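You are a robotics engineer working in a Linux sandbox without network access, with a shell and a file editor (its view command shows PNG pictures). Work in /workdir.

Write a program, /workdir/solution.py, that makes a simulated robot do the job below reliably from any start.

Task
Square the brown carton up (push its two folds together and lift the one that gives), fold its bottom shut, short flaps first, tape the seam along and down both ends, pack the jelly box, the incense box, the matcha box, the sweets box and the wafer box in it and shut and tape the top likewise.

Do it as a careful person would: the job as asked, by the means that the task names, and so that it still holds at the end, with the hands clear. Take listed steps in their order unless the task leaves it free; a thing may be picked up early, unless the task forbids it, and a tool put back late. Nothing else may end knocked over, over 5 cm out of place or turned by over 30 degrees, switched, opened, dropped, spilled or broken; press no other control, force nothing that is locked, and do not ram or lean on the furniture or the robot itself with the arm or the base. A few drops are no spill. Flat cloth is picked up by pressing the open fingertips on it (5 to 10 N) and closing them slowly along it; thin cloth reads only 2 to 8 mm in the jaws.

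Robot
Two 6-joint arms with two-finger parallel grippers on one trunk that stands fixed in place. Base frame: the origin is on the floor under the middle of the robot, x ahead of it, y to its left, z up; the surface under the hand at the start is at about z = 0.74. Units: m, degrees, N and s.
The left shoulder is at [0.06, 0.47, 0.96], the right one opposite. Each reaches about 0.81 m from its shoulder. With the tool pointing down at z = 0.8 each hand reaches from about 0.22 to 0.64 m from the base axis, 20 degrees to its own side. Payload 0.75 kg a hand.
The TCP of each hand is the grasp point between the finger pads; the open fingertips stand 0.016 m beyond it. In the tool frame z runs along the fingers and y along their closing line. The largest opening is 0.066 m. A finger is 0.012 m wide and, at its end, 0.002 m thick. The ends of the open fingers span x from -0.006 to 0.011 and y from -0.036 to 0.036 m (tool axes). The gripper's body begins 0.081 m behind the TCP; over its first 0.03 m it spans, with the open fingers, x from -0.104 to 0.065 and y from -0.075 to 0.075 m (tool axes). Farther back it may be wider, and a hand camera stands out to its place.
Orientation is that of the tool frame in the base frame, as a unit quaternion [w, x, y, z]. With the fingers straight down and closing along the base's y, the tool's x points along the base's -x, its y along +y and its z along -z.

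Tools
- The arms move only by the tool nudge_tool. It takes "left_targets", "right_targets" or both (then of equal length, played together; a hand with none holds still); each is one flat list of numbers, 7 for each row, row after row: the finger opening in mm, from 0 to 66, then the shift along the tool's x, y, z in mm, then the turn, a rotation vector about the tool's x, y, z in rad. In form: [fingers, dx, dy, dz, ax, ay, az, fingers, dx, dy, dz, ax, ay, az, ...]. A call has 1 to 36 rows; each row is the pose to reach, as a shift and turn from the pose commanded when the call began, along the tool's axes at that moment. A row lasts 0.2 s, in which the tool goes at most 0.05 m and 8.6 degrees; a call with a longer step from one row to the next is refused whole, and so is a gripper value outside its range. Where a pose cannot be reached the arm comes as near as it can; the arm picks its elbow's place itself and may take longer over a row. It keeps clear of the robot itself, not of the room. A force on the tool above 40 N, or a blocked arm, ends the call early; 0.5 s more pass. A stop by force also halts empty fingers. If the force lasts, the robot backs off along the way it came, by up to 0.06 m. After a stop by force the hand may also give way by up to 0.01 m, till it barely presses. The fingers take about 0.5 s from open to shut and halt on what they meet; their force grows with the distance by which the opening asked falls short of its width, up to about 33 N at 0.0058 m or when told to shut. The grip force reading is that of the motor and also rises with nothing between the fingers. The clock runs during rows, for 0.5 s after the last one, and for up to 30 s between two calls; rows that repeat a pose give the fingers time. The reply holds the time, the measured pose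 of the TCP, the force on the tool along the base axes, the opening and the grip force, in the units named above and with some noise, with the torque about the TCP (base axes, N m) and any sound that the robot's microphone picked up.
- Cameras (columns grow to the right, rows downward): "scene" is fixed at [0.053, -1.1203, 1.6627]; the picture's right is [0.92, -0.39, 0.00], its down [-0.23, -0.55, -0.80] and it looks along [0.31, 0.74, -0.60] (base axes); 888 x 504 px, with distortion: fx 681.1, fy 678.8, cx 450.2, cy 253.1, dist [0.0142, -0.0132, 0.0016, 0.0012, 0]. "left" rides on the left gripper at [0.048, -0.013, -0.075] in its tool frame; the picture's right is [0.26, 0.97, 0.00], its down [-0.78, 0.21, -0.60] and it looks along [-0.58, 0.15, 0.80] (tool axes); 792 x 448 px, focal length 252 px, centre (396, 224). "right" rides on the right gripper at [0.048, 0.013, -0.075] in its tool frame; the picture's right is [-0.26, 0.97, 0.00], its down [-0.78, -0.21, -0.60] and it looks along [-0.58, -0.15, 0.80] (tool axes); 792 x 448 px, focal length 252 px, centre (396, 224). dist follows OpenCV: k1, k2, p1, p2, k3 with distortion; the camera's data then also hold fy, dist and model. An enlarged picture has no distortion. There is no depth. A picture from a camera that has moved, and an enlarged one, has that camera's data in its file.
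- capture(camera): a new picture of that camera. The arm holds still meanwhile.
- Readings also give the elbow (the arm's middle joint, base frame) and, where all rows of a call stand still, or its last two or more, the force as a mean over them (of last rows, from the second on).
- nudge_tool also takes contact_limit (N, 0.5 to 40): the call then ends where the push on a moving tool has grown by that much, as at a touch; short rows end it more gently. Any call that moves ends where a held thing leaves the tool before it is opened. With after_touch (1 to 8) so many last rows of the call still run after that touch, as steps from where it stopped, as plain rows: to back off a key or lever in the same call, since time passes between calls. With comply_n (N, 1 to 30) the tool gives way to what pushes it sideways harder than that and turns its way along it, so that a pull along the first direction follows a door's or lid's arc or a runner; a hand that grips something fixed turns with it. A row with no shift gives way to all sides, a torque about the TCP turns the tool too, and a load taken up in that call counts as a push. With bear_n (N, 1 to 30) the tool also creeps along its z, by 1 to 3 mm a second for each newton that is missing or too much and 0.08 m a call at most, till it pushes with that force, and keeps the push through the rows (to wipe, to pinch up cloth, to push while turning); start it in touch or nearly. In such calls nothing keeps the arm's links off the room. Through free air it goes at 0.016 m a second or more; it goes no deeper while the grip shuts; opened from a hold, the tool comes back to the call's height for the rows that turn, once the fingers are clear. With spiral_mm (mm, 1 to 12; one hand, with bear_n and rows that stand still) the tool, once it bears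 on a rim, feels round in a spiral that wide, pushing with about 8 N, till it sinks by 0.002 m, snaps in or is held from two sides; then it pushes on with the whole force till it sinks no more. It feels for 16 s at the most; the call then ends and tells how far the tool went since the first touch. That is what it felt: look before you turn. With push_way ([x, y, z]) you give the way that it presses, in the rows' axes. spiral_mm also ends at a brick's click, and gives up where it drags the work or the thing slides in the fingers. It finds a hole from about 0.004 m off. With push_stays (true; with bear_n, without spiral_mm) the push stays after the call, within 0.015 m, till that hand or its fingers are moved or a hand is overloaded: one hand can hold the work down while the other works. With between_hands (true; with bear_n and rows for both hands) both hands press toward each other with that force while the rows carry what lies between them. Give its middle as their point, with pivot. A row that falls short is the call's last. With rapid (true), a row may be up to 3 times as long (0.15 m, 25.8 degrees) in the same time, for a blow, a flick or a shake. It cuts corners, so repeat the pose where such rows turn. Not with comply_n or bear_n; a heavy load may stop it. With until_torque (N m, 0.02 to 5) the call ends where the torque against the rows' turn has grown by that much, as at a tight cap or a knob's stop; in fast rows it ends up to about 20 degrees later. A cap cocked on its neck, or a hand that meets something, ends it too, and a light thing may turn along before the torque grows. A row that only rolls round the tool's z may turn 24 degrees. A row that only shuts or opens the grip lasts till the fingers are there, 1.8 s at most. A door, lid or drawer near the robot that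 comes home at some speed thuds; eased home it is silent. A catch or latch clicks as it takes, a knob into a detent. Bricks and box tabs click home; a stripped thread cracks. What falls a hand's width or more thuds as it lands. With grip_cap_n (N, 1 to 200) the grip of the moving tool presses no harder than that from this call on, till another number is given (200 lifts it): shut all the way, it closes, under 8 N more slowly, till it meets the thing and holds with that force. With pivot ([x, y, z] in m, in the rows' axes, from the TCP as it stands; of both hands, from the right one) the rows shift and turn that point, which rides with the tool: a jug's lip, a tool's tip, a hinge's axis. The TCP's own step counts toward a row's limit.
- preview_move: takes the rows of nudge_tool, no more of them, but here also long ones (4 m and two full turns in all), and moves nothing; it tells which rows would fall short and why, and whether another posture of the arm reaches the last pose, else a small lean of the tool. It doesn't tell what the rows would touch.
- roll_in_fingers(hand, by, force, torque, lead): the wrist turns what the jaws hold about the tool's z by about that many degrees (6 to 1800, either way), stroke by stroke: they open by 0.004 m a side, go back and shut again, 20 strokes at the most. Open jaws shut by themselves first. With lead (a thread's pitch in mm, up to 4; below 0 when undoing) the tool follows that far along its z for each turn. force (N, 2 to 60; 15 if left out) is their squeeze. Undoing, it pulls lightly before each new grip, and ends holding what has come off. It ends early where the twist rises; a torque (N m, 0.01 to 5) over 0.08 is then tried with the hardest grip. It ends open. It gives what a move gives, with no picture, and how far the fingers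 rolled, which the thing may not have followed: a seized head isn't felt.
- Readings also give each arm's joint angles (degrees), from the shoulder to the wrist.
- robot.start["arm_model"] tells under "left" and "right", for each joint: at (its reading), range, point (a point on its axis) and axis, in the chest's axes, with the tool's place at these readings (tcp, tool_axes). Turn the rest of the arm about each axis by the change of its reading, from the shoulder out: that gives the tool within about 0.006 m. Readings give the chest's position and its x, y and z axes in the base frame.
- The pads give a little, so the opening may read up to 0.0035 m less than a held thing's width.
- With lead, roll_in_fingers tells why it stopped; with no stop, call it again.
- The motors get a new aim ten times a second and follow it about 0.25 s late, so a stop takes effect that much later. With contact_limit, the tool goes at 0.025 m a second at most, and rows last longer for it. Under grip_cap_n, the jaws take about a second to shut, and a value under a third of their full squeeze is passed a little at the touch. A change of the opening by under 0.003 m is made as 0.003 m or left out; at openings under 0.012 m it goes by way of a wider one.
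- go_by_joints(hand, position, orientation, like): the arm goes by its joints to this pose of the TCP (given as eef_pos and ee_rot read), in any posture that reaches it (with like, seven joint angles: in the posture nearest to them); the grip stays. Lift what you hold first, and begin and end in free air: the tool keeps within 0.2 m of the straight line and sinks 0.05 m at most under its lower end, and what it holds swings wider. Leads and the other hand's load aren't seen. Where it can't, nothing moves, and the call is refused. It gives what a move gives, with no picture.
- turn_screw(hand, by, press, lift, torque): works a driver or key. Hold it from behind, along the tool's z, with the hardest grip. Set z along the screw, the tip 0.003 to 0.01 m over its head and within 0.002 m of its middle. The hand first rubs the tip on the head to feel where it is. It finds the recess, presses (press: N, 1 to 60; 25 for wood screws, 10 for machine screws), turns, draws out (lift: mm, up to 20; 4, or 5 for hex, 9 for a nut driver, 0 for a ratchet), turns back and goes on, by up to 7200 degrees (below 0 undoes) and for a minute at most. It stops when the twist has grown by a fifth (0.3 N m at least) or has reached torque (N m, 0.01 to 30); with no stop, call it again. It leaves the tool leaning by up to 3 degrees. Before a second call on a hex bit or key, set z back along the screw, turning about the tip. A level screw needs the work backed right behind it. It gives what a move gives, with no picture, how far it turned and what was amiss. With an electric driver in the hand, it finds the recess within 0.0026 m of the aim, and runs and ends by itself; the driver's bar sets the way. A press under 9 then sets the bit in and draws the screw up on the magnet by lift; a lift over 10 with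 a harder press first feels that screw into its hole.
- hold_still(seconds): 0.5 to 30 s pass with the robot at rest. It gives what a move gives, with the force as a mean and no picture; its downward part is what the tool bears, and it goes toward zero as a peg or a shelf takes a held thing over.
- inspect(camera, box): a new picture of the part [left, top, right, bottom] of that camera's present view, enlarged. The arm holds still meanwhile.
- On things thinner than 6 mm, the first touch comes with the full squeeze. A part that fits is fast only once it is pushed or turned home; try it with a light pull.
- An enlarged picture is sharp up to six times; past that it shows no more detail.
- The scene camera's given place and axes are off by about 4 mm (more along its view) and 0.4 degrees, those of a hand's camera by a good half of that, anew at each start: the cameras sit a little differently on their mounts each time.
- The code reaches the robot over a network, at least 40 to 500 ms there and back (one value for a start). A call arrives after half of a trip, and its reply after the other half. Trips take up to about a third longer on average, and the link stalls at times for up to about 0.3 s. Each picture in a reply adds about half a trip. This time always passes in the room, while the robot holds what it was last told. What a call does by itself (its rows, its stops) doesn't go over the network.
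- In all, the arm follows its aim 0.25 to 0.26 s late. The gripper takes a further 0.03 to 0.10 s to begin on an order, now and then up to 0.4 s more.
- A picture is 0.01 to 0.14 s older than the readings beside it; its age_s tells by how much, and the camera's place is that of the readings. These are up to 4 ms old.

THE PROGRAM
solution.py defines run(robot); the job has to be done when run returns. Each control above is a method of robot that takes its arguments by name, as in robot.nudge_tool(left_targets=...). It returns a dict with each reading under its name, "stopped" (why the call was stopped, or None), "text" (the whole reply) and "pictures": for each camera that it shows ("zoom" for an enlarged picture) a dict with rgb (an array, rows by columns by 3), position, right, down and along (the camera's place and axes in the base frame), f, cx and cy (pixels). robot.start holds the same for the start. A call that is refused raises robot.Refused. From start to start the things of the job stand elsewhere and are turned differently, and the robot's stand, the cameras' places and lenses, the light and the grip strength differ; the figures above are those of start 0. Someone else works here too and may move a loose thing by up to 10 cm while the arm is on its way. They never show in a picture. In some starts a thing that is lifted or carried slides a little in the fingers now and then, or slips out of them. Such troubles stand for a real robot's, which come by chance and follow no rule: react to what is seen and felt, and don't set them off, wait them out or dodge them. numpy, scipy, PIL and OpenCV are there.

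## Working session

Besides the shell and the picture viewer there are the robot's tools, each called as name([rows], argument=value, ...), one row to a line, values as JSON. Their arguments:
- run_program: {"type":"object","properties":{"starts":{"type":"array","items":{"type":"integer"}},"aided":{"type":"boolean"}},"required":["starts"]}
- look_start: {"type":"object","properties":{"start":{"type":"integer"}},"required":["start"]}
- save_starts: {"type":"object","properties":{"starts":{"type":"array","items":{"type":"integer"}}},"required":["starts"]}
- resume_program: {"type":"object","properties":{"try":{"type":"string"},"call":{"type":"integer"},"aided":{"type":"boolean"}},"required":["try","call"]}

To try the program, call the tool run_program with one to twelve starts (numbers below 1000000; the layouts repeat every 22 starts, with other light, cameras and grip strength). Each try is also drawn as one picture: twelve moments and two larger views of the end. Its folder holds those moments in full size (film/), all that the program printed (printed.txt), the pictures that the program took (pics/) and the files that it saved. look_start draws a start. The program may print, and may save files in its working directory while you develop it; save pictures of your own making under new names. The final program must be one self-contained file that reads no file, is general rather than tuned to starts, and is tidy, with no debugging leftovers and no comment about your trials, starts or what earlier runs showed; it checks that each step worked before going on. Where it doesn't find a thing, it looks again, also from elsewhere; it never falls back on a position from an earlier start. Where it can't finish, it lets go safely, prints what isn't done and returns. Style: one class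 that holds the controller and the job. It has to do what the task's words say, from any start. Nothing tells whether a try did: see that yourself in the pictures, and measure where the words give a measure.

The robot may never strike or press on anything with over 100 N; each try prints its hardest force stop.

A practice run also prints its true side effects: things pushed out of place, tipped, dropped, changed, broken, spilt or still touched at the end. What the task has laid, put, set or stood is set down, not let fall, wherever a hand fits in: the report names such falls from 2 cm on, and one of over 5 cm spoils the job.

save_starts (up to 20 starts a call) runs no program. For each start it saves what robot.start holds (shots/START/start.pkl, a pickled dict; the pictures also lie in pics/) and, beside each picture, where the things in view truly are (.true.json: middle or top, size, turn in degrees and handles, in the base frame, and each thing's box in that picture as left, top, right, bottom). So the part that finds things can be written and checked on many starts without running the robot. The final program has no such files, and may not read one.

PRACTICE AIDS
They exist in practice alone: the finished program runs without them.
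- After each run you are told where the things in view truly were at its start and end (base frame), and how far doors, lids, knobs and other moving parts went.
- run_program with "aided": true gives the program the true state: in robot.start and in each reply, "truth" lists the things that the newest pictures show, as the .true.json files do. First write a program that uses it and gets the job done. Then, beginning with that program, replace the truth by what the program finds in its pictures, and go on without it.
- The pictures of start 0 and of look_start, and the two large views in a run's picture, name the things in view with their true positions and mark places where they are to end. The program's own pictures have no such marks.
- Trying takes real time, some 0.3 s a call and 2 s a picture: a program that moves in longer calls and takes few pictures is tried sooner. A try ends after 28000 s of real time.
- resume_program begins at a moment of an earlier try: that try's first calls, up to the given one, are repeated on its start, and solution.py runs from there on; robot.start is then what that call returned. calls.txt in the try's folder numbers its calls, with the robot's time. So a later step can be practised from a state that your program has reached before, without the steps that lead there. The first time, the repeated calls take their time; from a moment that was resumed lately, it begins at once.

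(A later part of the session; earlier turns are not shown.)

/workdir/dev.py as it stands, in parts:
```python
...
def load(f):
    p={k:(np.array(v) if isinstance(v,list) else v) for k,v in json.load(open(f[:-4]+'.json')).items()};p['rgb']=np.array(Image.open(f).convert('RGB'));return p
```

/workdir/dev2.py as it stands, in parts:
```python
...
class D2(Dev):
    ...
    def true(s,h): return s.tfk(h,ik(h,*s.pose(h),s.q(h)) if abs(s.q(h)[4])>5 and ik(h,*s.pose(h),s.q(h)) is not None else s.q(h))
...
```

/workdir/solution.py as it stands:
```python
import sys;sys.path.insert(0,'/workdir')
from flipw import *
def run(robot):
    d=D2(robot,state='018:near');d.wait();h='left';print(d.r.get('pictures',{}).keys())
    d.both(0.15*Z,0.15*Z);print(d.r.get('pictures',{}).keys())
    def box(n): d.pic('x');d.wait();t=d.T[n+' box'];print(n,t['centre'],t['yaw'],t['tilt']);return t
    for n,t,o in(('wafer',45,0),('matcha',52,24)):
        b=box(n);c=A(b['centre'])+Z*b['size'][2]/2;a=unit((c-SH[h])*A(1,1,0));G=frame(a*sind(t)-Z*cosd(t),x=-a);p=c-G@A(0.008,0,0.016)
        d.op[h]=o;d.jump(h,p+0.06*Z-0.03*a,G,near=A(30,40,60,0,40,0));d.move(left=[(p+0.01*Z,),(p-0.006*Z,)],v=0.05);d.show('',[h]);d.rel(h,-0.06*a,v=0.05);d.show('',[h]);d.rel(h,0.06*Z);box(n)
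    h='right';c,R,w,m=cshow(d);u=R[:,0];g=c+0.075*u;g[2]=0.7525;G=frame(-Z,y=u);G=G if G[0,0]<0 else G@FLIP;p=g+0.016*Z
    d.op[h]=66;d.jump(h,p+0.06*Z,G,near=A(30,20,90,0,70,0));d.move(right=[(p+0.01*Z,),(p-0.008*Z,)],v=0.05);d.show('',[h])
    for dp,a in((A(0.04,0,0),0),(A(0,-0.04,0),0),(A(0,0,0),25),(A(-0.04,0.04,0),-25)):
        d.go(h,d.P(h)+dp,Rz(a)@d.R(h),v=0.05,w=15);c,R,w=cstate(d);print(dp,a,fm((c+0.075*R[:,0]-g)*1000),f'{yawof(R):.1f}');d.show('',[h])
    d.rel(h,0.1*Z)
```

```bash
cd /workdir && cat an2.py an3.py flipw.py tp.py pk.py reach.py vw
```

```text
from dev import *
import pickle,itertools
from scipy.optimize import least_squares
from scipy.ndimage import map_coordinates,gaussian_filter1d
def outline():
    zl=lambda x:0.7473+(x+0.11)/0.15*0.0052
    S=[]
    for s in (1,-1):
        S+=[((-.10,s*.1215,zl(-.1)),(.03,s*.1215,zl(.03)),(0,s,0)),((.05,s*.1265,.7525),(.25,s*.1265,.7525),(0,s,0)),
            ((-.106,s*.055,zl(-.106)),(-.106,s*.115,zl(-.106)),(-1,0,0)),((.257,s*.056,.7525),(.257,s*.12,.7525),(1,0,0)),
            ((.0365,s*.055,zl(.036)),(.0365,s*.115,zl(.036)),(1,0,0)),((.043,s*.056,.7525),(.043,s*.115,.7525),(-1,0,0))]
    S+=[((-.11,-.04,.7473),(-.11,.04,.7473),(-1,0,0)),((.26,-.045,.7525),(.26,.045,.7525),(1,0,0))]
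    P=[];T=[];N=[];K=[]
    for k,(a,b,n) in enumerate(S):
        a,b=A(a),A(b);m=int(np.linalg.norm(b-a)/0.005)
        P+=list(np.linspace(a,b,m));T+=[unit(b-a)]*m;N+=[n]*m;K+=[k<12 and k%6>=4]*m
    return A(P),A(T),A(N),np.array(K)
def moved(p,x,c):
    R=Rot.from_rotvec(x[:3]).as_matrix()
    return dict(p,position=c+R@(p['position']-c)+x[3:],right=R@p['right'],down=R@p['down'],along=R@p['along'])
def samp(im,uv):
    sh=uv.shape[:-1];uv=uv.reshape(-1,1,2).astype(np.float32)-0.5
    out=[cv2.remap(im,uv[k:k+30000],None,cv2.INTER_LINEAR,borderMode=cv2.BORDER_CONSTANT,borderValue=(np.nan,)*4) for k in range(0,len(uv),30000)]
    return np.concatenate(out).reshape(sh+im.shape[2:])
def fitcam(p,tcp,mask,P,T,N,K):
    lg=np.log(p['rgb'].astype(np.float32)+8)
    f=cv2.GaussianBlur(0.45*(lg[...,0]-lg[...,1])-0.9*(lg[...,1]-lg[...,2]),(0,0),1.5);f[mask]=np.nan
    lg[mask]=np.nan
    best=(-9,None);Pi=(P-N*0.008)[~K][::3];Po=(P+N*0.01)[~K][::3]
    C=np.stack([p['right'],p['down'],p['along']],1)
    for a in itertools.product(np.arange(-7,7.1,1.),np.arange(-7,7.1,1.),np.arange(-6,6.1,2.)):
        x=np.r_[C@np.radians(a),0,0,0];q=moved(p,x,tcp)
        dd=samp(f,project(q,Pi))-samp(f,project(q,Po))
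        sc=np.nansum(np.where(dd>0.35,0,np.clip(dd,-.1,.12)))
        if sc>best[0]: best=(sc,x)
    x=best[1]
    for W in (9,6,4,3,2.5):
        q=moved(p,x,tcp);uv=project(q,P);t=project(q,P+T*1e-3)-uv;t/=np.linalg.norm(t,axis=1)[:,None]
        n=np.c_[-t[:,1],t[:,0]];n*=np.sign(np.sum(n*(project(q,P+N*1e-3)-uv),1))[:,None]
        o=np.arange(-W-1,W+1.01,0.5)
        pr=sum(samp(lg,uv[:,None]+n[:,None]*o[None,:,None]+t[:,None]*k) for k in(-1.5,0,1.5))/3
        ok=np.isfinite(pr).all((1,2));pr=np.nan_to_num(pr)
        g=np.linalg.norm(gaussian_filter1d(pr,1.0,axis=1,order=1,mode='nearest'),axis=2)*2
        pk=(g[:,1:-1]>g[:,:-2])&(g[:,1:-1]>=g[:,2:])&(g[:,1:-1]>np.maximum(0.05,0.3*g.max(1))[:,None])
        ok&=pk.any(1);i=pk.argmax(1)+1;r=np.arange(len(i))
        sub=0.5*(g[r,i-1]-g[r,i+1])/(g[r,i-1]-2*g[r,i]+g[r,i+1]-1e-9)
        tg=uv+n*(o[i]+sub*0.5)[:,None]
        fun=lambda x:np.r_[np.sum((project(moved(p,x,tcp),P[ok])-tg[ok])*n[ok],1),x[3:]/0.01]
        s=least_squares(fun,x,loss='cauchy',f_scale=W/6,x_scale=[.01]*3+[.003]*3);x=s.x
    cov=np.linalg.inv(s.jac.T@s.jac)
    return x,int((np.abs(s.fun[:-3])<0.8).sum()),ok.sum(),cov,tg[ok]
if __name__=='__main__':
    import sys
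    L=pickle.load(open(sys.argv[1]+'/log.pkl','rb'))
    P,T,N,K=outline();R=Rz(float(sys.argv[4]));P=P@R.T+[float(sys.argv[2]),float(sys.argv[3]),0];T=T@R.T;N=N@R.T
    ims=[]
    for h in HANDS:
        mask=cv2.dilate((np.percentile([l['pic']['rgb'].max(-1) for l in L if l['h']==h],80,axis=0)<95).astype(np.uint8),np.ones((7,7)))>0
        for l in L:
            if l['h']!=h: continue
            tcp=A(l['r'][h+'_eef_pos']);Rt=q2R(l['r'][h+'_ee_rot'])
            x,n,m,cov,tg=fitcam(l['pic'],tcp,mask,P,T,N,K);l['x']=x;l['n']=n;l['m']=m;l['cov']=cov
            print(h[0],fm(l['qc']),'|',n,m,'rot tool',fm(np.degrees(Rt.T@x[:3]),1),'pos',fm(x[3:]*1000),'tool',fm(Rt.T@x[3:]*1000))
            im=l['pic']['rgb'].copy()
            for u in project(moved(l['pic'],x,tcp),P): cv2.circle(im,(int(u[0]),int(u[1])),1,(0,0,255),-1)
            ims.append(im[:300,150:650])
    for l in L: l['pic'].pop('rgb')
    pickle.dump(L,open(sys.argv[1]+'/fit.pkl','wb'))
    Image.fromarray(np.vstack([np.hstack(ims[k:k+3]) for k in (0,3,28,31)])).save('v/a.png')
from dev import *
import pickle,sys
from scipy.optimize import least_squares
L=pickle.load(open(sys.argv[1]+'/fit.pkl','rb'))
def grav(h,q):
    p,R,e,w=fk(h,q,True);J=jac(h,q)
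    ax=J[3:].T;org=[SH[h],SH[h],e,w,w,w]
    ms=[(0.8,(SH[h]+e)/2,1),(0.8,(e+w)/2,2),(0.9,w+R@A(-0.01,0,0.08),5)]
    return A([sum(m*np.cross(c-org[j],[0,0,-9.81])@ax[j] for m,c,k in ms if k>=j) for j in range(6)])
for h in HANDS:
    D=[l for l in L if l['h']==h and l['n']/l['m']>0.68 and np.linalg.norm(l['x'][3:])<0.018]
    Q=[np.delete(A(l['r'][h+'_joint angles']),2) for l in D];G=[grav(h,q) for q in Q]
    E=[np.sign(l['qc']-ik(h,*l['prev'],l['qc'])) for l in D]
    for use in ['o','oc','ocb','ocg','ocbg','ocbgl','ocbge','ocs','ocbs']:
        def res(x,pr=True):
            out=[]
            for l,q,g,e in zip(D,Q,G,E):
                p0,R0=fk(h,q);p,R=fk(h,q+x[:6]+('g' in use)*x[18:24]*g+('e' in use)*x[24:30]*e+('s' in use)*(x[30:36]*sind(q)+x[36:42]*cosd(q)))
                if 'l' in use:
                    _,_,el,w=fk(h,q,True);p=p+x[42]*unit(el-SH[h])/1000+x[43]*unit(w-el)/1000
                if 'c' in use: p=p+R@x[9:12]/1000;R=R@Rot.from_rotvec(np.radians(x[6:9])).as_matrix()
                if 'b' in use: B=Rot.from_rotvec(np.radians(x[12:15])).as_matrix();p=SH[h]+B@(p-SH[h])+x[15:18]/1000;R=B@R
                dx=np.r_[rv(R@R0.T),p-p0]-l['x']
                out.append(np.linalg.cholesky(np.linalg.inv(l['cov']*0.3**2*6+np.diag([1e-6]*3+[1e-7]*3))).T@dx if pr else dx)
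            return np.r_[np.ravel(out),x*0.1] if pr else A(out)
        s=least_squares(res,np.zeros(44),loss='soft_l1');r=res(s.x,False);x=s.x
        print(h,use,len(D),'cost %.0f'%s.cost,'rot',fm(np.degrees(np.median(abs(r[:,:3]),0))*1.48,2),'pos',fm(np.median(abs(r[:,3:]),0)*1480,1),'|o',fm(x[:6],1),'|c',fm(x[6:12],1),'|b',fm(x[12:18],1) if 'b' in use else '','|g',fm(x[18:24],2) if 'g' in use else '',fm(x[24:30],2) if 'e' in use else '',fm(x[30:42],1) if 's' in use else '',fm(x[42:],1) if 'l' in use else '')
from reach import *
def S(s,m,yaw,t,press,cam,roll=0):
    "cam=+1: camera up at the start"
    u=Rz(yaw)[:,0];up=-Z if abs(roll)>179 else Z;o=s*u
    G=Rax(u,roll)@frame(-up*cosd(t)-o*sind(t),x=cam*(Z*sind(t)-o*cosd(t)*(up@Z)))
    return m+o*(0.1135-press+0.005*cosd(t))-G[:,2]*0.016-G[:,0]*0.003,G,66
def flipway(s,m,yaw,m1,t0,cam,sg,t1=60,pr=0.01):
    K=np.linspace(0,1,6)
    return [S(s,m,yaw,t0,-0.03,cam)]+[S(s,m+(m1-m)*k+0.02*Z*(k>0),yaw+(-90-yaw)*k,t0,pr,cam) for k in K]+[S(s,m1+0.07*Z,-90,90,pr,cam,sg*r) for r in range(0,181,30)]+[S(s,A(*m1[:2],z),-90,t1,pr,cam,sg*180) for z in(0.85,0.806)]
if __name__=='__main__':
  m=A(.408,-.134,.8515);m1=A(.37,-.01,.8515)
  for h,s in(('left',-1),('right',1)):
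    for cam in(1,-1):
        for sg in(1,-1):
            print(h,cam,sg,end=': ')
            for t0 in(35,45,55,70,80):
                w=flipway(s,m,-40,m1,t0,cam,sg);a=score(h,[x[:2] for x in w[:8]],0.01,4);b=score(h,[x[:2] for x in w],0.01,4);print(t0,f'{a[0]:.0f}{a[2]}/{b[0]:.0f}{b[2]}',end=' | ')
            print()
def C(s,m,yaw,press,t=55,dl=0):
    Q=Rz(yaw);ph=45+dl;o=Q@A(s*cosd(ph),-s*sind(ph),0);G=frame(-Z*cosd(t)-o*sind(t),x=o*cosd(t)-Z*sind(t))
    return m+Q@A(s*(.1135-.033*sind(ph)),-s*(.0785-.033*cosd(ph)),0)-o*(press-0.005*cosd(t))-G[:,2]*0.016-G[:,0]*0.003,G,66
HS=(('left',-1),('right',1))
def yawof(R): return np.degrees(np.arctan2(R[1,0],R[0,0]))
def enter(d,way,up=0.1):
    for h in way:
        sc=score(h,way[h],.01,4);print(h,f'{sc[0]:.0f}',sc[2],end='; ');d.op[h]=way[h][0][2];d.jump(h,way[h][0][0]+up*Z,way[h][0][1],near=sc[1])
def mv(d,way,a,b,tag=None,**k):
    d.move(**{h:way[h][a:b] for h in way},**k)
    if tag: return cshow(d,tag)
def cage(d,m,yaw,m1,y1,t=55):
    way=cageway(m,yaw,m1,y1,t)
    enter(d,way);mv(d,way,0,1);mv(d,way,1,2,v=0.05);mv(d,way,2,7,v=0.06,w=15);mv(d,way,7,8,v=0.08);d.both(0.1*Z,0.1*Z);return cshow(d,'caged')
def cageway(m,yaw,m1,y1,t=55):
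    return {h:[C(s,m,yaw,-0.055,t,dl)]+[C(s,m+(m1-m)*k,yaw+(y1-yaw)*k,0.004,t,dl) for k in np.linspace(0,1,6)]+[C(s,m1,y1,-0.055,t,dl)] for h,s,dl in(('left',-1,-20),('right',1,-10))}
def rollway(g,yaw,sg,hi=A(0.37,-0.05,0.955),e=A(0.37,0,0.829)):
    return {h:[S(s,g,yaw,79,-0.02,1),S(s,g,yaw,79,0.01,1),S(s,g+0.04*Z,yaw,85,0.01,1)]+[S(s,hi,-90,90,0.01,1,sg*r) for r in range(0,181,30)]+[S(s,e+z*Z,-90,82,p,1,sg*180) for z,p in((0.04,0.01),(0,0.01),(0,-0.02))] for h,s in HS}
def tip(m,o,half,hz,a,G,r=0.055): return m+o*half+hz*Z+r*(Z*cosd(a)+o*sind(a))-0.008*(o*cosd(a)-Z*sind(a))-G[:,2]*0.014,G,0
def splayS(m,u): return {h:[tip(m,s*u,0.11,0.0465,a,frame(-Z*cosd(10)-s*u*sind(10),x=-s*u)) for a in(-18,0,25,50,70,40,10)] for h,s in HS}
def splayL(m,u,k=1,cam=-1): return {h:[tip(m,-k*s*np.cross(Z,u),0.075,0.0505,a,frame(-Z*cosd(35)-s*u*sind(35),x=cam*s*u)) for a in(-18,0,25,50,70,40,10)] for h,s in HS}
def chk(tag,way,up=0.08): print(tag,[(h,*[(f'{x[0]:.0f}',x[2]) for x in [score(h,[(way[h][0][0]+up*Z,way[h][0][1])]+way[h],.01,4)]]) for h in way])
from dev2 import *
class TP:
    def __init__(s,d,top,u):
        s.d=d;s.top=top;s.u=u;s.H=A(-.012,-.001,-.030);gx=A(sind(39),0,cosd(39));gy=A(0,-1,0);s.G=np.stack([gx,gy,np.cross(gx,gy)],1)
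    def T(s,du,dz,beta):
        R=gunR(-s.u,beta)@s.G.T;return (s.top+s.u*du/1000+Z*(dz+5)/1000-R@(s.H+s.G@ROLLER),R)
    def sh(s,t):
        d=s.d;p,R=d.true('right');x=gunrel(d);c,Q,w=cstate(d);tp=c+Q@A(0,0,.07675)+0.054*Z
        if not x: print(t,'unseen');return
        r=Q.T@(p+R@(x[0]+x[1]@ROLLER)-tp);g=Q.T@R@x[1][:,0]
        print(t,fm(A(r[0],r[2],-r[1])*1000),f'b={np.degrees(np.arctan2(g[1],g[0])):.0f}','F',fm(d.F('right')),'C',fm((tp-s.top)*1000))
    def go(s,*L,v=0.03):
        for P in L: s.d.move(right=[s.T(*P)],v=v,w=12);s.sh(P)
from flipw import *
def grasp(c,az,t,H,off=0,deep=0.016):
    "tool leaning by t, pointing to azimuth az, camera on the lower side; tips deep below the top"
    a=Rz(az)[:,0];G=frame(a*sind(t)-Z*cosd(t),x=-a);return A(c[0],c[1],c[2]+H/2-deep)+a*off-G[:,2]*0.012-G[:,0]*0.003,G
def pick(d,h,b,az,t,off=0):
    p,G=grasp(b['centre'],az,t,b['size'][2],off);o=min(66,b['size'][1]*1000+18);d.op[h]=o
    d.jmove(h,p+0.09*Z,G,near=score(h,[(p+0.09*Z,G),(p,G)])[1]);d.move(**{h:[(p+0.03*Z,),(p,)]},v=0.1);d.grip(h,0,grip_cap_n=8);print('held',b['name'],d.r[h+'_opening'],end=' ');return p-A(b['centre']),G
def plan(m,u,du,H,t=8,dn=0.008,z=0.7475):
    n=np.cross(Z,u);return grasp(m*A(1,1,0)+u*du+n*dn+Z*(z+H/2+0.003),yawof(np.stack([n]*3,1)),t,H)
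def pushway(m,u,s):
    n=np.cross(Z,u);G=frame(s*u*sind(20)+n*0.1-Z*cosd(20),x=-n);P=lambda a,z:(m*A(1,1,0)+s*u*a+n*0.012+Z*z-G[:,2]*0.016,G,0)
    return [P(-0.012,0.81),P(-0.012,0.762),P(0.059,0.762),P(0.02,0.77),P(0,0.84)]
if __name__=='__main__':
    m=A(.369,-.005,.7925);u=Rz(-95)[:,0]
    for du in(.035,-.035): chk('put',{'left':[plan(m,u,du,.036)]},0.14)
    for s in(1,-1): chk('push',{'left':pushway(m,u,s)},0.0)
    chk('matcha',{'left':[grasp((.625,.04,.759),-70,50,.038,-.02)]},.09);chk('wafer',{'left':[grasp((.618,.15,.758),10,45,.036,-.02)]},.09)
from dev2 import *
def keep(h,p,R):
    w=p-0.1998*R[:,2];a=max(w[0]-0.22,w[2]-0.885);b=max(np.hypot(*(w-SH[h])[:2])-0.26,w[2]-0.95);return min(a,b,np.hypot(*(w-SH[h])[:2])-0.1)
def score(h,way,ds=0.03,da=10):
    "margin in 'degrees' (1 deg ~ 2 mm of reach)"
    P=dense(way,ds,da);best=(-99,None,None)
    for q0 in ik_all(h,*P[0]):
        q=q0;mg=99;why=''
        for p,R in P:
            S=ik_all(h,p,R)
            if not S: mg=-90;why='far';break
            q1=min(S,key=lambda x:np.abs(x-q).max())
            if np.abs(q1-q).max()>50: mg=-50;why='jump';break
            q=q1;c=dict(lo=(q-LO).min(),hi=(HI-q).min(),far=(0.6058-np.linalg.norm(p-0.1998*R[:,2]-SH[h]))*500,sing=abs(q[4])*1.0-3,keep=keep(h,p,R)*500)
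            k=min(c,key=c.get)
            if c[k]<mg: mg=c[k];why=k+(str(np.argmin(q-LO)+1) if k=='lo' else str(np.argmin(HI-q)+1) if k=='hi' else '')
        if mg>best[0]: best=(mg,q0,why)
    return best
H=A(-.014,0,-.029);th=39;gx=A(sind(th),0,cosd(th));gy=A(0,-1,0);G=np.stack([gx,gy,np.cross(gx,gy)],1)
def T(p,s,beta):
    R=gunR(s,beta)@G.T;return (p-R@(H+G@ROLLER),R)
def tapeway(C,s,b1=85,b2=40,b3=62):
    return [T(C-0.16*s-0.05*Z,s,b1),T(C-0.115*s-0.055*Z,s,b1),T(C-0.12*s+0.012*Z,s,b1-5),T(C-0.04*s+0.012*Z,s,60),T(C+0.125*s+0.012*Z,s,b2),T(C+0.115*s-0.06*Z,s,b2),T(C+0.125*s-0.06*Z,s,b3),T(C+0.17*s-0.03*Z,s,b3)]
if __name__=='__main__':
  for z in(0.9205,0.848):
    print('z',z)
    for az in(90,105,120,135,150,165,180,195):
        s=Rz(az)[:,0];print(az,end=': ')
        for x in(.34,.38,.42,.46):
            print(' '.join(f"{score('right',tapeway(A(x,y,z),s))[0]:3.0f}" for y in(-.05,-.1,-.15,-.2,-.25,-.3)),end=' | ')
        print()
#!/usr/bin/env python3
# vw [cols] [w] [pattern]: montage of the last run's saved pictures -> v/a.png
import sys,glob,os
from mont import mont
r=os.environ.get('R')
r=glob.glob(f'/workdir/runs/{r}_*')[0] if r else sorted(glob.glob('/workdir/runs/*'),key=lambda x:int(os.path.basename(x).split('_')[0]))[-1]
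pats=sys.argv[3:] or ['p[0-9]*.png']
f=[x for p in pats for x in sorted(glob.glob(r+'/'+p))]
if not f: f=[r+'/film.png']
mont(f,'/workdir/v/a.png',int(sys.argv[1]),int(sys.argv[2]));print(r,len(f))
```

```bash
cd /workdir && for n in 018 021 025 029 042 043 049 050 054 055 060 063; do echo "=== $n"; cat runs/${n}_*/solution.py | grep -v '^import\|^sys.path\|^from'; done
```

```text
=== 018
def pin(c,R,w,side,inc,up=-1,s=0.12,dep=0.092):
    u,v,n=R.T;e=u*cosd(w)+n*sind(w);p=c+n*TH/2+side*0.11*u+s*e-dep*v
    return p,frame(v*cosd(inc)-e*sind(inc),x=e*up)
def carry(d,name,to,yaw):
    b=d.T[name];p=A(b['centre']);p[2]=0.74+b['size'][2]-0.002;R=Rz(b['yaw'])@DOWN;R2=Rz(yaw)@DOWN;q=A(*to,p[2])
    d.move(left=[(p+0.1*Z,R,66),(p+0.03*Z,)]);d.go('left',p,v=0.06);d.grip('left',0,grip_cap_n=8);print(d.r['left_opening'],d.r['left_grip_force'])
    d.move(left=[(p+0.07*Z,),(q+0.07*Z,R2),(q+0.02*Z,)]);d.show('carry',['left']);print(d.T[name]['centre'],d.T[name]['tilt']);d.go('left',q,v=0.05);d.grip('left',66,grip_cap_n=200);d.rel('left',0.08*Z)
def run(robot):
    d=D2(robot)
    carry(d,'incense box',(0.41,0.27),-90);carry(d,'jelly box',(0.33,0.25),-90)
    c=A(0.426,-0.128,0.74);u=Rz(-98)@A(1,0,0);v=np.cross(Z,u)
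    RL=frame(u*sind(48)-Z*cosd(48),x=-v)
    RR=frame(-u*sind(25)-Z*cosd(25),-v)
    a=c-0.132*u+Z*tipz(RL,0);b=c+0.287*u+Z*tipz(RR)
    d.move(left=[(a+0.15*Z,RL,0),(a+0.015*Z,RL)],right=[(b+0.15*Z,RR),(b+0.015*Z,RR)],hold=1);d.save('near')
    d.both(-0.015*Z,-0.011*Z,v=0.03);d.show('dn',q=1)
    d.rel('right',-0.04*u,v=0.03);b0=d.P('right');d.show('in');cshow(d)
    arc=lambda th:(b0+0.15*(u*(cosd(th)-1)+Z*sind(th)*0.97),)
    d.move(right=[arc(t) for t in(5,10,20,30,45,60)],v=0.05);d.show('60');cshow(d);d.save('60')
    for t in(75,85,95,102):
        ok=d.move(right=[arc(t)],v=0.05);d.show(t);cshow(d)
        if not ok or d.F('left')@-u>20: break
    d.zoom('top',c+0.05*Z,0.2)
    d.move(right=[arc(t) for t in(75,60,45,35)]+[(arc(35)[0]+0.04*u,),(arc(35)[0]+0.05*u+0.15*Z,)],v=0.08)
    d.rel('left',0.2*Z-0.08*u);c,R,w,m=cshow(d,'rest');d.save('rest')
=== 021
def run(robot):
    d=D2(robot,state='018:60')
    u=Rz(-98)@A(1,0,0);v=np.cross(Z,u)
    b0=d.P('right')-0.15*(u*(cosd(60)-1)+Z*sind(60)*0.97)
    arc=lambda th:(b0+0.15*(u*(cosd(th)-1)+Z*sind(th)*0.96),)
    d.move(right=[arc(t) for t in(75,86)],v=0.05);d.show('86');cshow(d)
    d.move(left=[(d.P('left')-0.05*u+0.02*Z,),(d.P('left')-0.08*u+0.14*Z,)]);c,R,w,m=cshow(d,'left off');d.save('pinned')
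    u,v,n=R.T
    hinge=c-0.11175*u-0.0465*v+0.085*Z
    RL=frame(unit(v+0.35*u)*cosd(20)-Z*sind(20),x=-Z)
    def at(f,r=0.062,off=0.006):
        e=-v*cosd(f)+u*sind(f);o=-u*cosd(f)-v*sind(f);return (hinge+r*e+off*o-0.016*RL[:,2],RL)
    d.jmove('left',at(-20)[0]-0.05*v+0.03*Z,RL);d.move(left=[at(-20)]);d.show('pre',['left'],1);d.save('pre')
    for top in(45,90,130):
        d.move(left=[at(f) for f in np.arange(0,top+1,15)],v=0.08);cshow(d,f'push {top}')
        d.move(left=[at(f) for f in np.arange(top,-1,-15)],v=0.15);cshow(d,'free');d.wait(10);cshow(d,'10s')
    d.move(left=[at(f) for f in np.arange(45,101,15)],v=0.08);d.wait(20);cshow(d,'held');d.pic('held','left');d.save('held')
    d.move(left=[at(f) for f in np.arange(90,-1,-15)],v=0.15);cshow(d,'free');d.pic('free','left')
=== 025
def run(robot):
    d=D2(robot,state='021:pinned')
    c,R,w,m=cshow(d);u=R[:,0]
    d.rel('left',0.1*Z-0.05*u)
    b0=d.P('right')-0.15*(u*cosd(w)+Z*sind(w))
    arc=lambda th,k=0:(b0+0.15*(u*cosd(th)+Z*sind(th))+k*u,)
    for th,k in((100,0),(115,0),(130,0.003),(145,0.01),(155,0.015),(165,0.02)):
        d.move(right=[arc(th,k)],v=0.05);d.show(th,['right']);cshow(d)
    d.zoom('flat',c,0.2);d.save('flat')
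    d.move(right=[arc(t,0.02) for t in(150,135,120)]+[(arc(110,0.02)[0]+0.05*Z,)],v=0.08);cshow(d,'free');d.rel('right',0.1*u+0.05*Z);cshow(d);d.zoom('free',c,0.2);d.save('free')
=== 029
def run(robot):
    d=D2(robot,state='025:free');d.wait()
    c,R,w,m=cshow(d);u,v,n=R.T
    d.jump('left',A(0.35,0.35,1.0),DOWN)
    g=m+n*0.0768-v*0.0505
    G=frame(v-0.05*n,y=-n)
    d.op['right']=40
    d.jmove('right',g-0.1*v+0.1*Z,G,near=A(83,47,90,-86,90,46));d.sync('right',d.qd['right']);d.show('pre',q=True)
    d.move(right=[(g-0.1*v,G),(g,G)],v=0.08);d.show('in',['right']);d.pic('in','right')
    d.grip('right',0);d.show('grip',['right']);cshow(d);d.zoom('grip',m,0.25);d.save('grip')
    Gc=R.T@G;gc=R.T@(g-m)
    H=lambda m,R:(m+R@gc,R@Gc)
    R1=Rz(-90);m1=A(0.42,-0.12,0.905)
    d.move(right=[H(m+0.03*Z,R)],v=0.08);d.show('up',['right']);cshow(d)
    d.move(right=[H(m1,R1)]+[H(m1,Ry(k)@R1) for k in(15,30,45,60,75,90)],v=0.1,w=30);d.show('rolled',['right'],q=True);cshow(d);d.zoom('rolled',m,0.25)
    R2=Ry(90)@R1;m2=A(0.40,-0.12,0.8665)
    d.move(right=[H(m2,R2)],v=0.05);d.show('down',['right']);cshow(d);d.save('down')
    d.grip('right',30);d.rel('right',0.11*Z);cshow(d);d.zoom('stand',m2,0.25);d.save('stand')
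=== 042
def run(robot):
    d=D2(robot,state='031:stand');d.wait()
    c,R,w,m=cshow(d);u,v,n=R.T;top=m+0.0465*Z
    def tip(s,r,a,t):
        o=s*u;hinge=m+o*0.11+0.0465*Z;e=Z*cosd(a)-o*sind(a);nn=o*cosd(a)+Z*sind(a)
        G=frame(-Z*cosd(t)-o*sind(t),x=o);return hinge+e*r+nn*0.009-G[:,2]*0.014,G
    T=lambda s,a:tip(s,.05 if a<=90 else .05-(a-90)*0.00015,a,45 if a<=90 else 45-(a-90)*0.16)
    mv=lambda L,**k:d.move(left=[T(-1,a) for a in L],right=[T(1,a) for a in L],**k)
    mv((0,30,60,90,115,138),v=0.07);d.wait(5);cshow(d,'bent');d.show();mv((115,90,60,30),v=0.1);c,R,w,m=cshow(d,' rest');u,v,n=R.T;top=m+0.0465*Z
    d.both(-0.06*u+0.05*Z,0.03*u+0.03*Z)
    G=frame(-Z,x=-n);cen=top+n*0.035
    W=lambda z,o:(cen+Z*(z/1000+0.016),G,o)
    def tip(s,a,du,r=.058,t=32,azd=-60):
        o=s*n;hinge=m+o*0.075+0.0505*Z+u*du;e=Z*cosd(a)-o*sind(a);nn=o*cosd(a)+Z*sind(a);az=Rz(azd)@o
        G=frame(-Z*cosd(t)-az*sind(t),x=az);return hinge+e*r+nn*0.008-G[:,2]*0.014,G,0
    L=lambda a:tip(-1,a,-0.06)
    d.jmove('left',L(-20)[0]+0.04*Z,L(0)[1],near=margin('left',[L(-20),L(90)])[1]);d.go('left',*L(-20))
    p=W(50,48)[0];d.jmove('right',p+u*0.14+0.01*Z,G,near=margin('right',[W(50,0),W(0,0)])[1]);d.go('right',p,G,50)
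    z=11;d.move(right=[W(z,50)],v=0.05);d.save('in');o=66;d.grip('right',o)
    for k in range(14):
        now=d.r['right_opening']*1000;tz=(d.true('right')[0]-top)[2]*1000-16
        E=np.arange(-20,21,.5);e=E[np.argmin(np.abs(220-152*cosd(E)-now-0.77*(3.5+76*sind(E)-tz)))]
        cshow(d,f'z={z} tz={tz:.0f} o={o} now={now:.1f} e={e}')
        if e<=-3: break
        while o-now>4: o-=3
        z-=5 if e>8 else 3;d.move(right=[W(z,o)],v=0.03)
    d.save('wedge')
    for a in(30,65,105):
        d.move(left=[L(a)],v=0.05);cshow(d,a);d.show()
    d.zoom('fold',top,0.2);d.save('fold')
=== 043
def run(robot):
    d=D2(robot,state='042:fold');d.wait()
    c,R,w,m=cshow(d);u,v,n=R.T;top=m+0.0465*Z
    def tip(s,a,du,r=.058,t=32,azd=-60):
        o=s*n;hinge=m+o*0.075+0.0505*Z+u*du;e=Z*cosd(a)-o*sind(a);nn=o*cosd(a)+Z*sind(a);az=Rz(azd)@o
        G=frame(-Z*cosd(t)-az*sind(t),x=az);return hinge+e*r+nn*0.008-G[:,2]*0.014,G,0
    d.grip('right',30);d.rel('right',0.06*Z+0.005*n);cshow(d,'out');d.go('right',d.P('right')+0.19*u+0.02*Z,None,0);d.show()
    F=lambda a:tip(1,a,0.03)
    d.jmove('right',F(-25)[0]+0.14*u+0.01*n,F(0)[1],near=margin('right',[F(-25),F(90)])[1]);d.go('right',*F(-25));cshow(d)
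    for a in(30,65,105):
        d.move(right=[F(a)],v=0.05);cshow(d,a);d.show()
    d.wait(5);d.zoom('both',top,0.2);d.save('both')
    d.both(0.06*Z-0.02*n,0.06*Z+0.02*n,v=0.05);cshow(d,'rest');d.wait(10);cshow(d,'rest');d.save('rest');d.zoom('rest',top,0.2)
=== 049
def run(robot):
    d=D2(robot,state='043:rest');d.wait()
    c,R,w,m=cshow(d);u,v,n=R.T;yaw=np.degrees(np.arctan2(u[1],u[0]))
    d.both(-0.13*u+0.01*Z,0.17*u+0.01*Z)
    def S(s,m,yaw,press):
        u=Rz(yaw)[:,0];t=50 if s>0 else 70;G=frame(-Z*cosd(t)-s*u*sind(t),x=s*u);return m+s*u*(0.1135-press+0.003)-G[:,2]*0.016+0.0*Z,G,66
    m1=A(0.38,-0.15,m[2]);y1=-38;K=np.linspace(0,1,8)
    way={h:[S(s,m,yaw,-0.03)]+[S(s,m+(m1-m)*k,yaw+(y1-yaw)*k,0.008) for k in K]+[S(s,m1,y1,-0.03)] for h,s in(('left',-1),('right',1))}
    for h in way:
        mg,q=margin(h,way[h]);print(mg,q);d.op[h]=66;d.jmove(h,way[h][0][0]+0.05*Z,way[h][0][1],near=q)
    d.move(left=way['left'][:2],right=way['right'][:2],v=0.04);d.move(left=way['left'][2:],right=way['right'][2:],v=0.06,w=15)
    c,R,w,m=cshow(d);u,v,n=R.T;top=m+0.054*Z;d.both(0.14*Z,0.04*Z+A(-0.02,-0.1,0));d.save('turned')
    G=frame(-Z*cosd(35)+u*sind(35),x=-u);tp=lambda z:top-0.05*u+z*Z-G[:,2]*0.014
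    d.jmove("left",tp(0.07),G,near=margin("left",[(tp(0.06),G),(tp(0),G)])[1]);d.go('left',tp(-0.012),v=0.05);cshow(d)
    d.jmove('right',A(0.42,-0.5,0.98),DOWN,near=A(0,0,90,0,80,0))
    H,Gg=A(0.3962,-0.5576,0.769),Rz(5);Rr=Gg@frame([cosd(44),0,-sind(44)],[0,-1,0]);p=H+Gg@A(0.035,0,-0.004)
    d.jump('right',p+0.13*Z,Rr);d.move(right=[(p+0.04*Z,),(p,)],hold=1,v=0.1,grip_cap_n=200);d.grip('right',0);d.wait(1)
    d.rel('right',0.08*Z,v=0.06);d.rel('right',0.14*Z);d.pic('up','right');d.wait(1);gshow(d,'up')
    H,G,th,a=gunrel(d);G=G@Rz(-a);s=-u
    def T(p,beta):
        R=gunR(s,beta)@G.T;return (p-R@(H+G@ROLLER),R)
    p0=top+u*(0.1135+0.012)-0.06*Z
    way=[T(p0+0.05*u,85),T(p0,85),T(p0+0.075*Z,80),T(p0+0.075*Z-0.25*u,40)];mg,q=margin('right',way);print(mg,q)
    d.jmove('right',*T(p0+0.05*u+0.08*Z,75),near=q,step=4);d.move(right=[T(p0+0.02*u,85)]);d.pic('near');d.wait();gshow(d,'near');cshow(d);d.save('near')
=== 050
def run(robot):
    d=D2(robot,state='049:near');d.wait()
    c,R,w,m=cshow(d);u,v,n=R.T;top=m+0.054*Z
    H,G,th,a=gunrel(d);G=G@Rz(-a);s=-u
    def T(du,dz,beta):
        R=gunR(s,beta)@G.T;return (top+u*du/1000+Z*(dz+5)/1000-R@(H+G@ROLLER),R)
    def sh(t):
        p,R=d.true('right');x=gunrel(d);c,Q,w=cstate(d);tp=c+Q@A(0,0,.07675)+0.054*Z
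        r=Q.T@(p+R@(x[0]+x[1]@ROLLER)-tp) if x else np.zeros(3)
        print(t,fm(A(r[0],r[2],-r[1])*1000),f'a={x[3]:.1f}' if x else '','F',fm(d.F('right')),'C',fm((tp-top)*1000))
    def go(*L):
        for P in L: d.move(right=[T(*P)],v=0.03,w=12);sh(P)
    go((125,-55,85),(95,-55,85));d.zoom('press',top+0.11*u,0.1);go((95,-45,85),(97,-30,85),(100,-10,85),(108,6,85),(90,4,80),(30,4,72))
    d.zoom('first',top+0.06*u,0.12);d.save('first')
    az=A(0,1,0);GL=frame(-Z*cosd(40)-az*sind(40),x=az);pl=top+0.056*n-0.04*u-GL[:,2]*0.014
    d.rel('left',0.04*Z);cshow(d,'free');d.move(left=[(pl+0.03*Z,GL,0),(pl-0.012*Z,)],v=0.08);cshow(d);d.show('',['left'])
    go((-40,4,58),(-105,4,42));d.save('end');go((-116,0,40),(-105,-20,40),(-98,-35,40),(-98,-60,40));d.zoom('wall2',top-0.06*u,0.15);d.pic('wall2','right');d.save('wall2');cshow(d)
=== 054
def run(robot):
    d=D2(robot,state='050:end');d.wait()
    c,R,w,m=cshow(d);u,v,n=R.T;top=m+0.054*Z;t=TP(d,top,u);go=t.go
    go((-105,-4,18),(-118,-8,18),(-126,-8,18),(-124,-4,18),(-120,0,18),(-116,2,18),(-112,4,18),(-108,5,18),(-104,5,18),(-102,0,18),(-102,-10,18),(-102,-20,18),(-102,-40,18));d.save('mid')
    go((-102,-40,36),(-102,-40,44),(-102,-40,48),(-102,-40,52),(-102,-40,56));d.zoom('cut',top-0.09*u,0.12)
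    go((-150,-50,45),(-185,-40,40));d.zoom('off',top-0.09*u,0.12)
=== 055
def run(robot):
    d=D2(robot,state='054:mid');d.wait()
    c,R,w,m=cshow(d);u,v,n=R.T;top=m+0.054*Z;t=TP(d,top-0.005*u,u)
    for P in((-102,-48,18),(-102,-48,36),(-102,-48,46),(-150,-50,45),(-150,40,45)): d.move(right=[t.T(*P)],v=0.03,w=12)
    d.rel('left',0.08*Z+A(0,0.05,0))
    H,Gg=A(0.3962,-0.5576,0.769),Rz(5);Rr=Gg@t.G.T@Rx(0);p=H-Rr@t.H
    d.move(right=[t.T(-100,120,45)]);d.jmove('right',p+0.15*Z,Rr,step=4);d.move(right=[(p+0.03*Z,),(p+0.002*Z,)],v=0.08);d.grip('right',50);d.rel('right',0.1*Z-0.05*Rr[:,2]);d.pic('gun','right');d.wait()
    print(d.Tnow.get('red tape gun'))
    G=frame(u*sind(50)-Z*cosd(50),x=-u);d.op['left']=66;d.jmove('left',m-0.19*u+0.04*Z,G);d.pic('wall2','left');d.wait();d.save('taped')
    c,R,w,m=cshow(d);u,v,n=R.T;yaw=np.degrees(np.arctan2(u[1],u[0]))
    def S(s,m,yaw,t,press,roll=0):
        u=Rz(yaw)[:,0];Q=Rax(u,roll);up=-Z if abs(roll)>179 else Z
        G=Q@frame(-up*cosd(t)-s*u*sind(t),x=s*u*cosd(t)*(up@Z)+Z*sind(t));return m+s*u*(0.1135-press+0.003*cosd(t))-G[:,2]*0.016-G[:,0]*0.003,G,66
    m=m-0.015*Z;m1=A(0.37,-0.01,m[2]);K=np.linspace(0,1,6);T0={-1:70,1:55}
    for sg in(1,-1):
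        way={h:[S(s,m,yaw,T0[s],-0.03)]+[S(s,m+(m1-m)*k+0.02*Z*(k>0),yaw+(-90-yaw)*k,T0[s],0.01) for k in K]+[S(s,m1+0.07*Z,-90,90,0.01,sg*r) for r in range(0,181,30)]+[S(s,A(0.37,-0.01,z),-90,60,0.01,sg*180) for z in(0.85,0.806)] for h,s in(('left',-1),('right',1))}
        sc={h:score(h,way[h]) for h in way};print(sg,sc)
        if min(x[0] for x in sc.values())>0: break
    for h in way: d.op[h]=66;d.jmove(h,way[h][0][0]+0.05*Z,way[h][0][1],near=sc[h][1])
    def mv(a,b,tag,**k): d.move(left=way['left'][a:b],right=way['right'][a:b],**k);cshow(d,tag);d.show()
    mv(0,2,'grip',v=0.04);mv(2,7,'Q',v=0.06,w=15);mv(7,8,'up',v=0.05,w=20);mv(8,11,'90',w=30);d.zoom('half',m1,0.25);mv(11,14,'180',w=30);mv(14,16,'down',v=0.05,w=20)
    d.both(A(0,0.03,0.02),A(0,-0.03,0.02),v=0.05);d.both(A(0,0.03,0.1),A(0,-0.03,0.1));cshow(d);d.zoom('flipped',m1,0.25);d.save('flipped')
=== 060
def run(robot):
    d=D2(robot,state='055:taped');d.wait()
    c,R,w,m=cshow(d);d.rel('left',0.08*Z);m=m-0.015*Z
    c,R,w,m=cage(d,m,yawof(R),A(0.37,-0.08,m[2]),-90);d.save('F');way=rollway(A(m[0],m[1],0.832),yawof(R),-1)
    enter(d,way);mv(d,way,0,1);mv(d,way,1,2,'grip',v=0.04);mv(d,way,2,4,'up',v=0.06);mv(d,way,4,10,'rolled',w=35);mv(d,way,10,12,'down',v=0.06);d.show();mv(d,way,12,13,v=0.04)
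    d.both(0.15*Z,0.15*Z);c,R,w,m=cshow(d,'flipped');d.save('flipped');u=R[:,0]
    way=splayS(m,u)
    enter(d,way,0.06);mv(d,way,0,1);mv(d,way,1,5,'short',v=0.05);d.wait(2);mv(d,way,5,7,v=0.08);d.both(0.07*Z-0.05*u,0.07*Z+0.05*u);c,R,w,m=cshow(d,'rest');u=R[:,0]
    way=splayL(m,u)
    enter(d,way,0.06);mv(d,way,0,1);d.zoom('in',m,0.25);mv(d,way,1,5,'long',v=0.05);d.wait(2);mv(d,way,5,7,v=0.08);d.both(0.08*Z-0.1*u,0.08*Z+0.15*u);cshow(d,'rest');d.zoom('open',m,0.25);d.save('open')
=== 063
def run(robot):
    d=D2(robot,state='060:open');d.wait()
    def st(tag):
        c,R,w,m=cshow(d,tag);return m,R[:,0],np.cross(Z,R[:,0])
    m,u,n=st('')
    def tip(s,r,a,t):
        o=s*u;hinge=m+o*0.11+0.0465*Z;e=Z*cosd(a)-o*sind(a);nn=o*cosd(a)+Z*sind(a)
        G=frame(-Z*cosd(t)-o*sind(t),x=o);return hinge+e*r+nn*0.009-G[:,2]*0.014,G,0
    T=lambda s,a:tip(s,.05 if a<=90 else .05-(a-90)*0.00015,a,min(45,8+a*0.6) if a<=90 else 45-(a-90)*0.16)
    way={h:[(T(s,0)[0]+s*u*k,T(s,0)[1],0) for k in(0.06,0.04,0.02)]+[T(s,a) for a in(0,30,60,90,115,138,115,90,60,30)] for h,s in HS}
    d.both(A(0,.05,.03),A(0,-.05,.03));enter(d,way,0.06);mv(d,way,0,1);mv(d,way,1,9,v=0.07);d.wait(5);st('bent');d.show();mv(d,way,9,13,v=0.1);m,u,n=st('rest');top=m+0.0465*Z
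    d.both(-0.06*u+0.07*Z,0.03*u+0.05*Z);d.save('bent')
    G=frame(-Z,x=-n);cen=top+n*0.035
    W=lambda z,o:(cen+Z*(z/1000+0.016),G,o)
    def tip(s,a,du,r=.058,t=32,azd=-60):
        o=s*n;hinge=m+o*0.075+0.0505*Z+u*du;e=Z*cosd(a)-o*sind(a);nn=o*cosd(a)+Z*sind(a);az=Rz(azd)@o
        G=frame(-Z*cosd(t)-az*sind(t),x=az);return hinge+e*r+nn*0.008-G[:,2]*0.014,G,0
    L=lambda a:tip(-1,a,-0.06);p0=L(0)[0]-0.06*n-0.008*Z
    d.jmove('left',p0+0.07*Z,L(0)[1],near=margin('left',[L(-20),L(90)])[1]);d.go('left',p0)
    p=W(50,48)[0];d.jmove('right',p+u*0.14+0.01*Z,G,near=margin('right',[W(50,0),W(0,0)])[1]);d.go('right',p,G,50)
    z=11;d.move(right=[W(z,50)],v=0.05);d.save('in');o=66;d.grip('right',o)
    for k in range(14):
        now=d.r['right_opening']*1000;tz=(d.true('right')[0]-top)[2]*1000-16
        E=np.arange(-20,21,.5);e=E[np.argmin(np.abs(220-152*cosd(E)-now-0.77*(3.5+76*sind(E)-tz)))]
        print(f'z={z} tz={tz:.0f} o={o} now={now:.1f} e={e}',[t['now'] for k,t in d.Tnow.items() if 'top flap' in k and k[0] in 'lr'])
        if e<=-3: break
        while o-now>4: o-=3
        z-=5 if e>8 else 3;d.move(right=[W(z,o)],v=0.03)
    d.save('wedge');d.move(left=[L(a) for a in(0,30,65,105)],v=0.05);m,u,n=st('near');d.zoom('fold',top,0.2)
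    d.grip('right',30);d.rel('right',0.06*Z+0.005*n);d.go('right',d.P('right')+0.19*u+0.02*Z,None,0)
    F=lambda a:tip(1,a,0.03);p0=F(0)[0]+0.06*n-0.008*Z
    d.jmove('right',p0+0.14*u+0.05*Z,F(0)[1],near=margin('right',[F(-25),F(90)])[1]);d.go('right',p0);st('by');d.move(right=[F(a) for a in(0,30,65,105)],v=0.05);st('far')
    d.wait(5);d.both(0.06*Z-0.02*n,0.06*Z+0.02*n,v=0.05);st('rest');d.save('rest');d.zoom('rest',top,0.2)
```

View /workdir/start0/pics/000_scene.png

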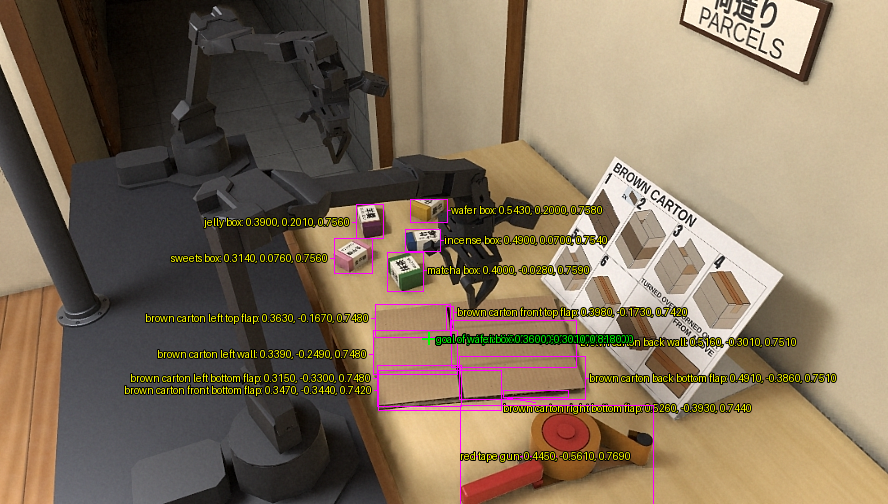

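```bash
cd /workdir && cat lay.py topv.py mont.py; ls shots/0 shots/0/pics; python3 -c "
import json;print(json.dumps(json.load(open('shots/0/pics/000_scene.true.json')))[:3000])" 2>/dev/null || ls -R shots/0 | head; ls runs/008_start8 | head -20
```

```text
from topv import *
from dev import load,Rz,A
import json
from PIL import Image
def things(k):
    T={}
    for c in('left','right','scene'):
        for t in json.load(open(f'shots/{k}/pics/000_{c}.true.json'))['things']: T[t['name']]=t
    return T
if __name__=='__main__':
  ims=[];xr=(0.1,0.9);yr=(-0.95,0.55);res=0.004
  for k in range(22):
    p=load(f'shots/{k}/pics/000_scene.png');im=top(p,0.74,xr,yr,res).copy();T=things(k)
    px=lambda P:(int((yr[1]-P[1])/res),int((xr[1]-P[0])/res))
    def rect(c,yaw,x0,x1,y0,y1,col): cv2.polylines(im,[np.array([px(A(c)+Rz(yaw)@A(a,b,0)) for a,b in((x0,y0),(x1,y0),(x1,y1),(x0,y1))])],True,col,1)
    for n,t in T.items():
        if n.endswith('box') or 'gun' in n or n=='leaflet': l,w=t['size'][:2];rect(t['centre'],t['yaw'],-l/2,l/2,-w/2,w/2,(255,0,0))
    if 'brown carton' in T: t=T['brown carton'];rect(t['centre'],t['yaw'],-.11,.26,-.1265,.1265,(0,0,255))
    for s in(1,-1): cv2.circle(im,px((0.06,s*0.47)),int(0.58/res),(0,160,0),1)
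    cv2.putText(im,str(k),(2,14),0,0.5,(255,255,255),2);ims.append(im)
  ims+=[ims[0]*0]*2
  Image.fromarray(np.vstack([np.hstack(ims[i:i+4]) for i in range(0,24,4)])).save('v/a.png')
import pickle,numpy as np,cv2
def project(p,X):
    d=np.asarray(X,float)-p['position']
    x=d@p['right'];y=d@p['down'];z=np.maximum(d@p['along'],1e-6)
    x=x/z;y=y/z
    if 'dist' in p:
        k1,k2,p1,p2,k3=p['dist'];r2=np.minimum(x*x+y*y,1.5)
        s=1+k1*r2+k2*r2**2+k3*r2**3
        x,y=x*s+2*p1*x*y+p2*(r2+2*x*x),y*s+p1*(r2+2*y*y)+2*p2*x*y
    return np.stack([p['f']*x+p['cx'],p.get('fy',p['f'])*y+p['cy']],-1)
def top(p,z=0.74,xr=(0.1,1.0),yr=(-1.05,0.6),res=0.003,grid=True):
    xs=np.arange(xr[1],xr[0],-res);ys=np.arange(yr[1],yr[0],-res)
    X,Y=np.meshgrid(xs,ys,indexing='ij')
    uv=project(p,np.stack([X,Y,np.full_like(X,z)],-1)).astype(np.float32)
    im=cv2.remap(p['rgb'],uv[...,0],uv[...,1],cv2.INTER_LINEAR)
    if grid:
        for x in np.arange(0,1.1,0.1):
            for y in np.arange(-1.1,0.7,0.1):
                cv2.circle(im,(int((yr[1]-y)/res),int((xr[1]-x)/res)),3 if abs(y)<1e-6 or abs(x-.5)<1e-6 else 1,(0,0,255),-1)
    return im
import sys
from PIL import Image, ImageDraw
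def mont(files,out,cols=3,w=640,crop=None,labels=None):
    ims=[Image.open(f).convert('RGB') for f in files]
    if crop: ims=[i.crop(crop) for i in ims]
    h=int(w*ims[0].height/ims[0].width)
    rows=(len(ims)+cols-1)//cols
    M=Image.new('RGB',(cols*w,rows*h))
    for k,i in enumerate(ims):
        i=i.resize((w,h),Image.LANCZOS)
        ImageDraw.Draw(i).text((4,4),labels[k] if labels else files[k][-28:],fill=(0,255,0))
        M.paste(i,((k%cols)*w,(k//cols)*h))
    M.save(out)
if __name__=='__main__':
    mont(sys.argv[4:],sys.argv[1],int(sys.argv[2]),int(sys.argv[3]))
shots/0:
pics
start.pkl

shots/0/pics:
000_left.json
000_left.png
000_left.true.json
000_right.json
000_right.png
000_right.true.json
000_scene.json
000_scene.png
000_scene.true.json
{"time_s": 0.0, "things": [{"name": "brown carton", "centre": [0.373, -0.259, 0.742], "size": [0.22, 0.101, 0.004], "yaw": -17.0, "tilt": 0, "foot_top_z": [0.74, 0.743]}, {"name": "jelly box", "centre": [0.39, 0.201, 0.756], "size": [0.11, 0.042, 0.032], "yaw": -97.0, "tilt": 0, "foot_top_z": [0.74, 0.772], "box": [356, 204, 383, 238]}, {"name": "brown carton inside", "top": [0.36, -0.301, 0.818], "size": [0.208, 0.138], "yaw": -17.0}, {"name": "incense box", "centre": [0.49, 0.07, 0.754], "size": [0.1, 0.038, 0.028], "yaw": -10.0, "tilt": 0, "foot_top_z": [0.74, 0.768], "box": [405, 229, 440, 251]}, {"name": "matcha box", "centre": [0.4, -0.028, 0.759], "size": [0.075, 0.05, 0.038], "yaw": 94.0, "tilt": 0, "foot_top_z": [0.74, 0.778], "box": [387, 252, 423, 291]}, {"name": "sweets box", "centre": [0.314, 0.076, 0.756], "size": [0.07, 0.048, 0.032], "yaw": -152.0, "tilt": 0, "foot_top_z": [0.74, 0.772], "box": [334, 238, 372, 273]}, {"name": "wafer box", "centre": [0.543, 0.2, 0.758], "size": [0.085, 0.05, 0.036], "yaw":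 -148.0, "tilt": 0, "foot_top_z": [0.74, 0.776], "box": [410, 199, 447, 222]}, {"name": "brown carton front bottom flap", "centre": [0.347, -0.344, 0.742], "handles": [[0.305, -0.362, 0.742]], "moves": "turns", "axis": [-0.96, 0.28, 0.0], "pivot": [0.358, -0.307, 0.742], "now": 0.0, "shut_open": [90.0, 0.0], "box": [378, 370, 501, 410]}, {"name": "brown carton left bottom flap", "centre": [0.315, -0.33, 0.748], "handles": [[0.329, -0.365, 0.749]], "moves": "turns", "axis": [0.96, -0.28, 0.03], "pivot": [0.326, -0.293, 0.748], "now": 0.0, "shut_open": [90.0, 0.0], "box": [377, 365, 461, 406]}, {"name": "brown carton back bottom flap", "centre": [0.491, -0.386, 0.751], "handles": [[0.517, -0.425, 0.751]], "moves": "turns", "axis": [0.96, -0.28, 0.0], "pivot": [0.502, -0.35, 0.751], "now": 0.0, "shut_open": [90.0, 0.0], "box": [459, 356, 585, 399]}, {"name": "brown carton left wall", "centre": [0.339, -0.249, 0.748], "moves": "turns", "axis": [-0.28, -0.96, 0.0], "pivot": [0.411, -0.27, 0.749], "now": 2.0, "shut_open": [90.0, 0.0], "box": [373, 330, 457, 374]}, {"name": "brown carton back wall", "centre": [0.516, -0.301, 0.751], "moves": "turns", "axis": [-0.28, -0.96, 0.0], "pivot": [0.622, -0.333, 0.749], "now": 178.0, "shut_open": [90.0, 0.0], "box": [451, 320, 576, 367]}, {"name": "brown carton right bottom flap", "centre": [0.526, -0.393, 0.744], "handles": [[0.494, -0.414, 0.744]], "moves": "turns", "axis": [-0.96, 0.28, -0.03], "pivot": [0.537, -0.356, 0.744], "now": -0.0, "shut_open": [90.0, 0.0], "box": [503, 390, 568, 397]}, {"name": "red tape gun", "centre": [0.445, -0.561, 0.769], "size": [0.307, 0.125, 0.058], "yaw": 0.0, "tilt": 0, "foot_top_z": [0.74, 0.798], "handles": [[0.351, -0.579, 0.769]], "box": [460, 405, 653, 508]}, {"name": "brown carton left top flap",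 "centre": [0.363, -0.167, 0.748], "handles": [[0.372, -0.139, 0.748]], "moves": "turns", "axis": [-0.96, 0.28, -0.03], "pivot": [0.352, -0.204, 0.748], "now":
calls.txt
film
film.png
fit.pkl
log.pkl
p00_s.png
pics
printed.txt
solution.py
```

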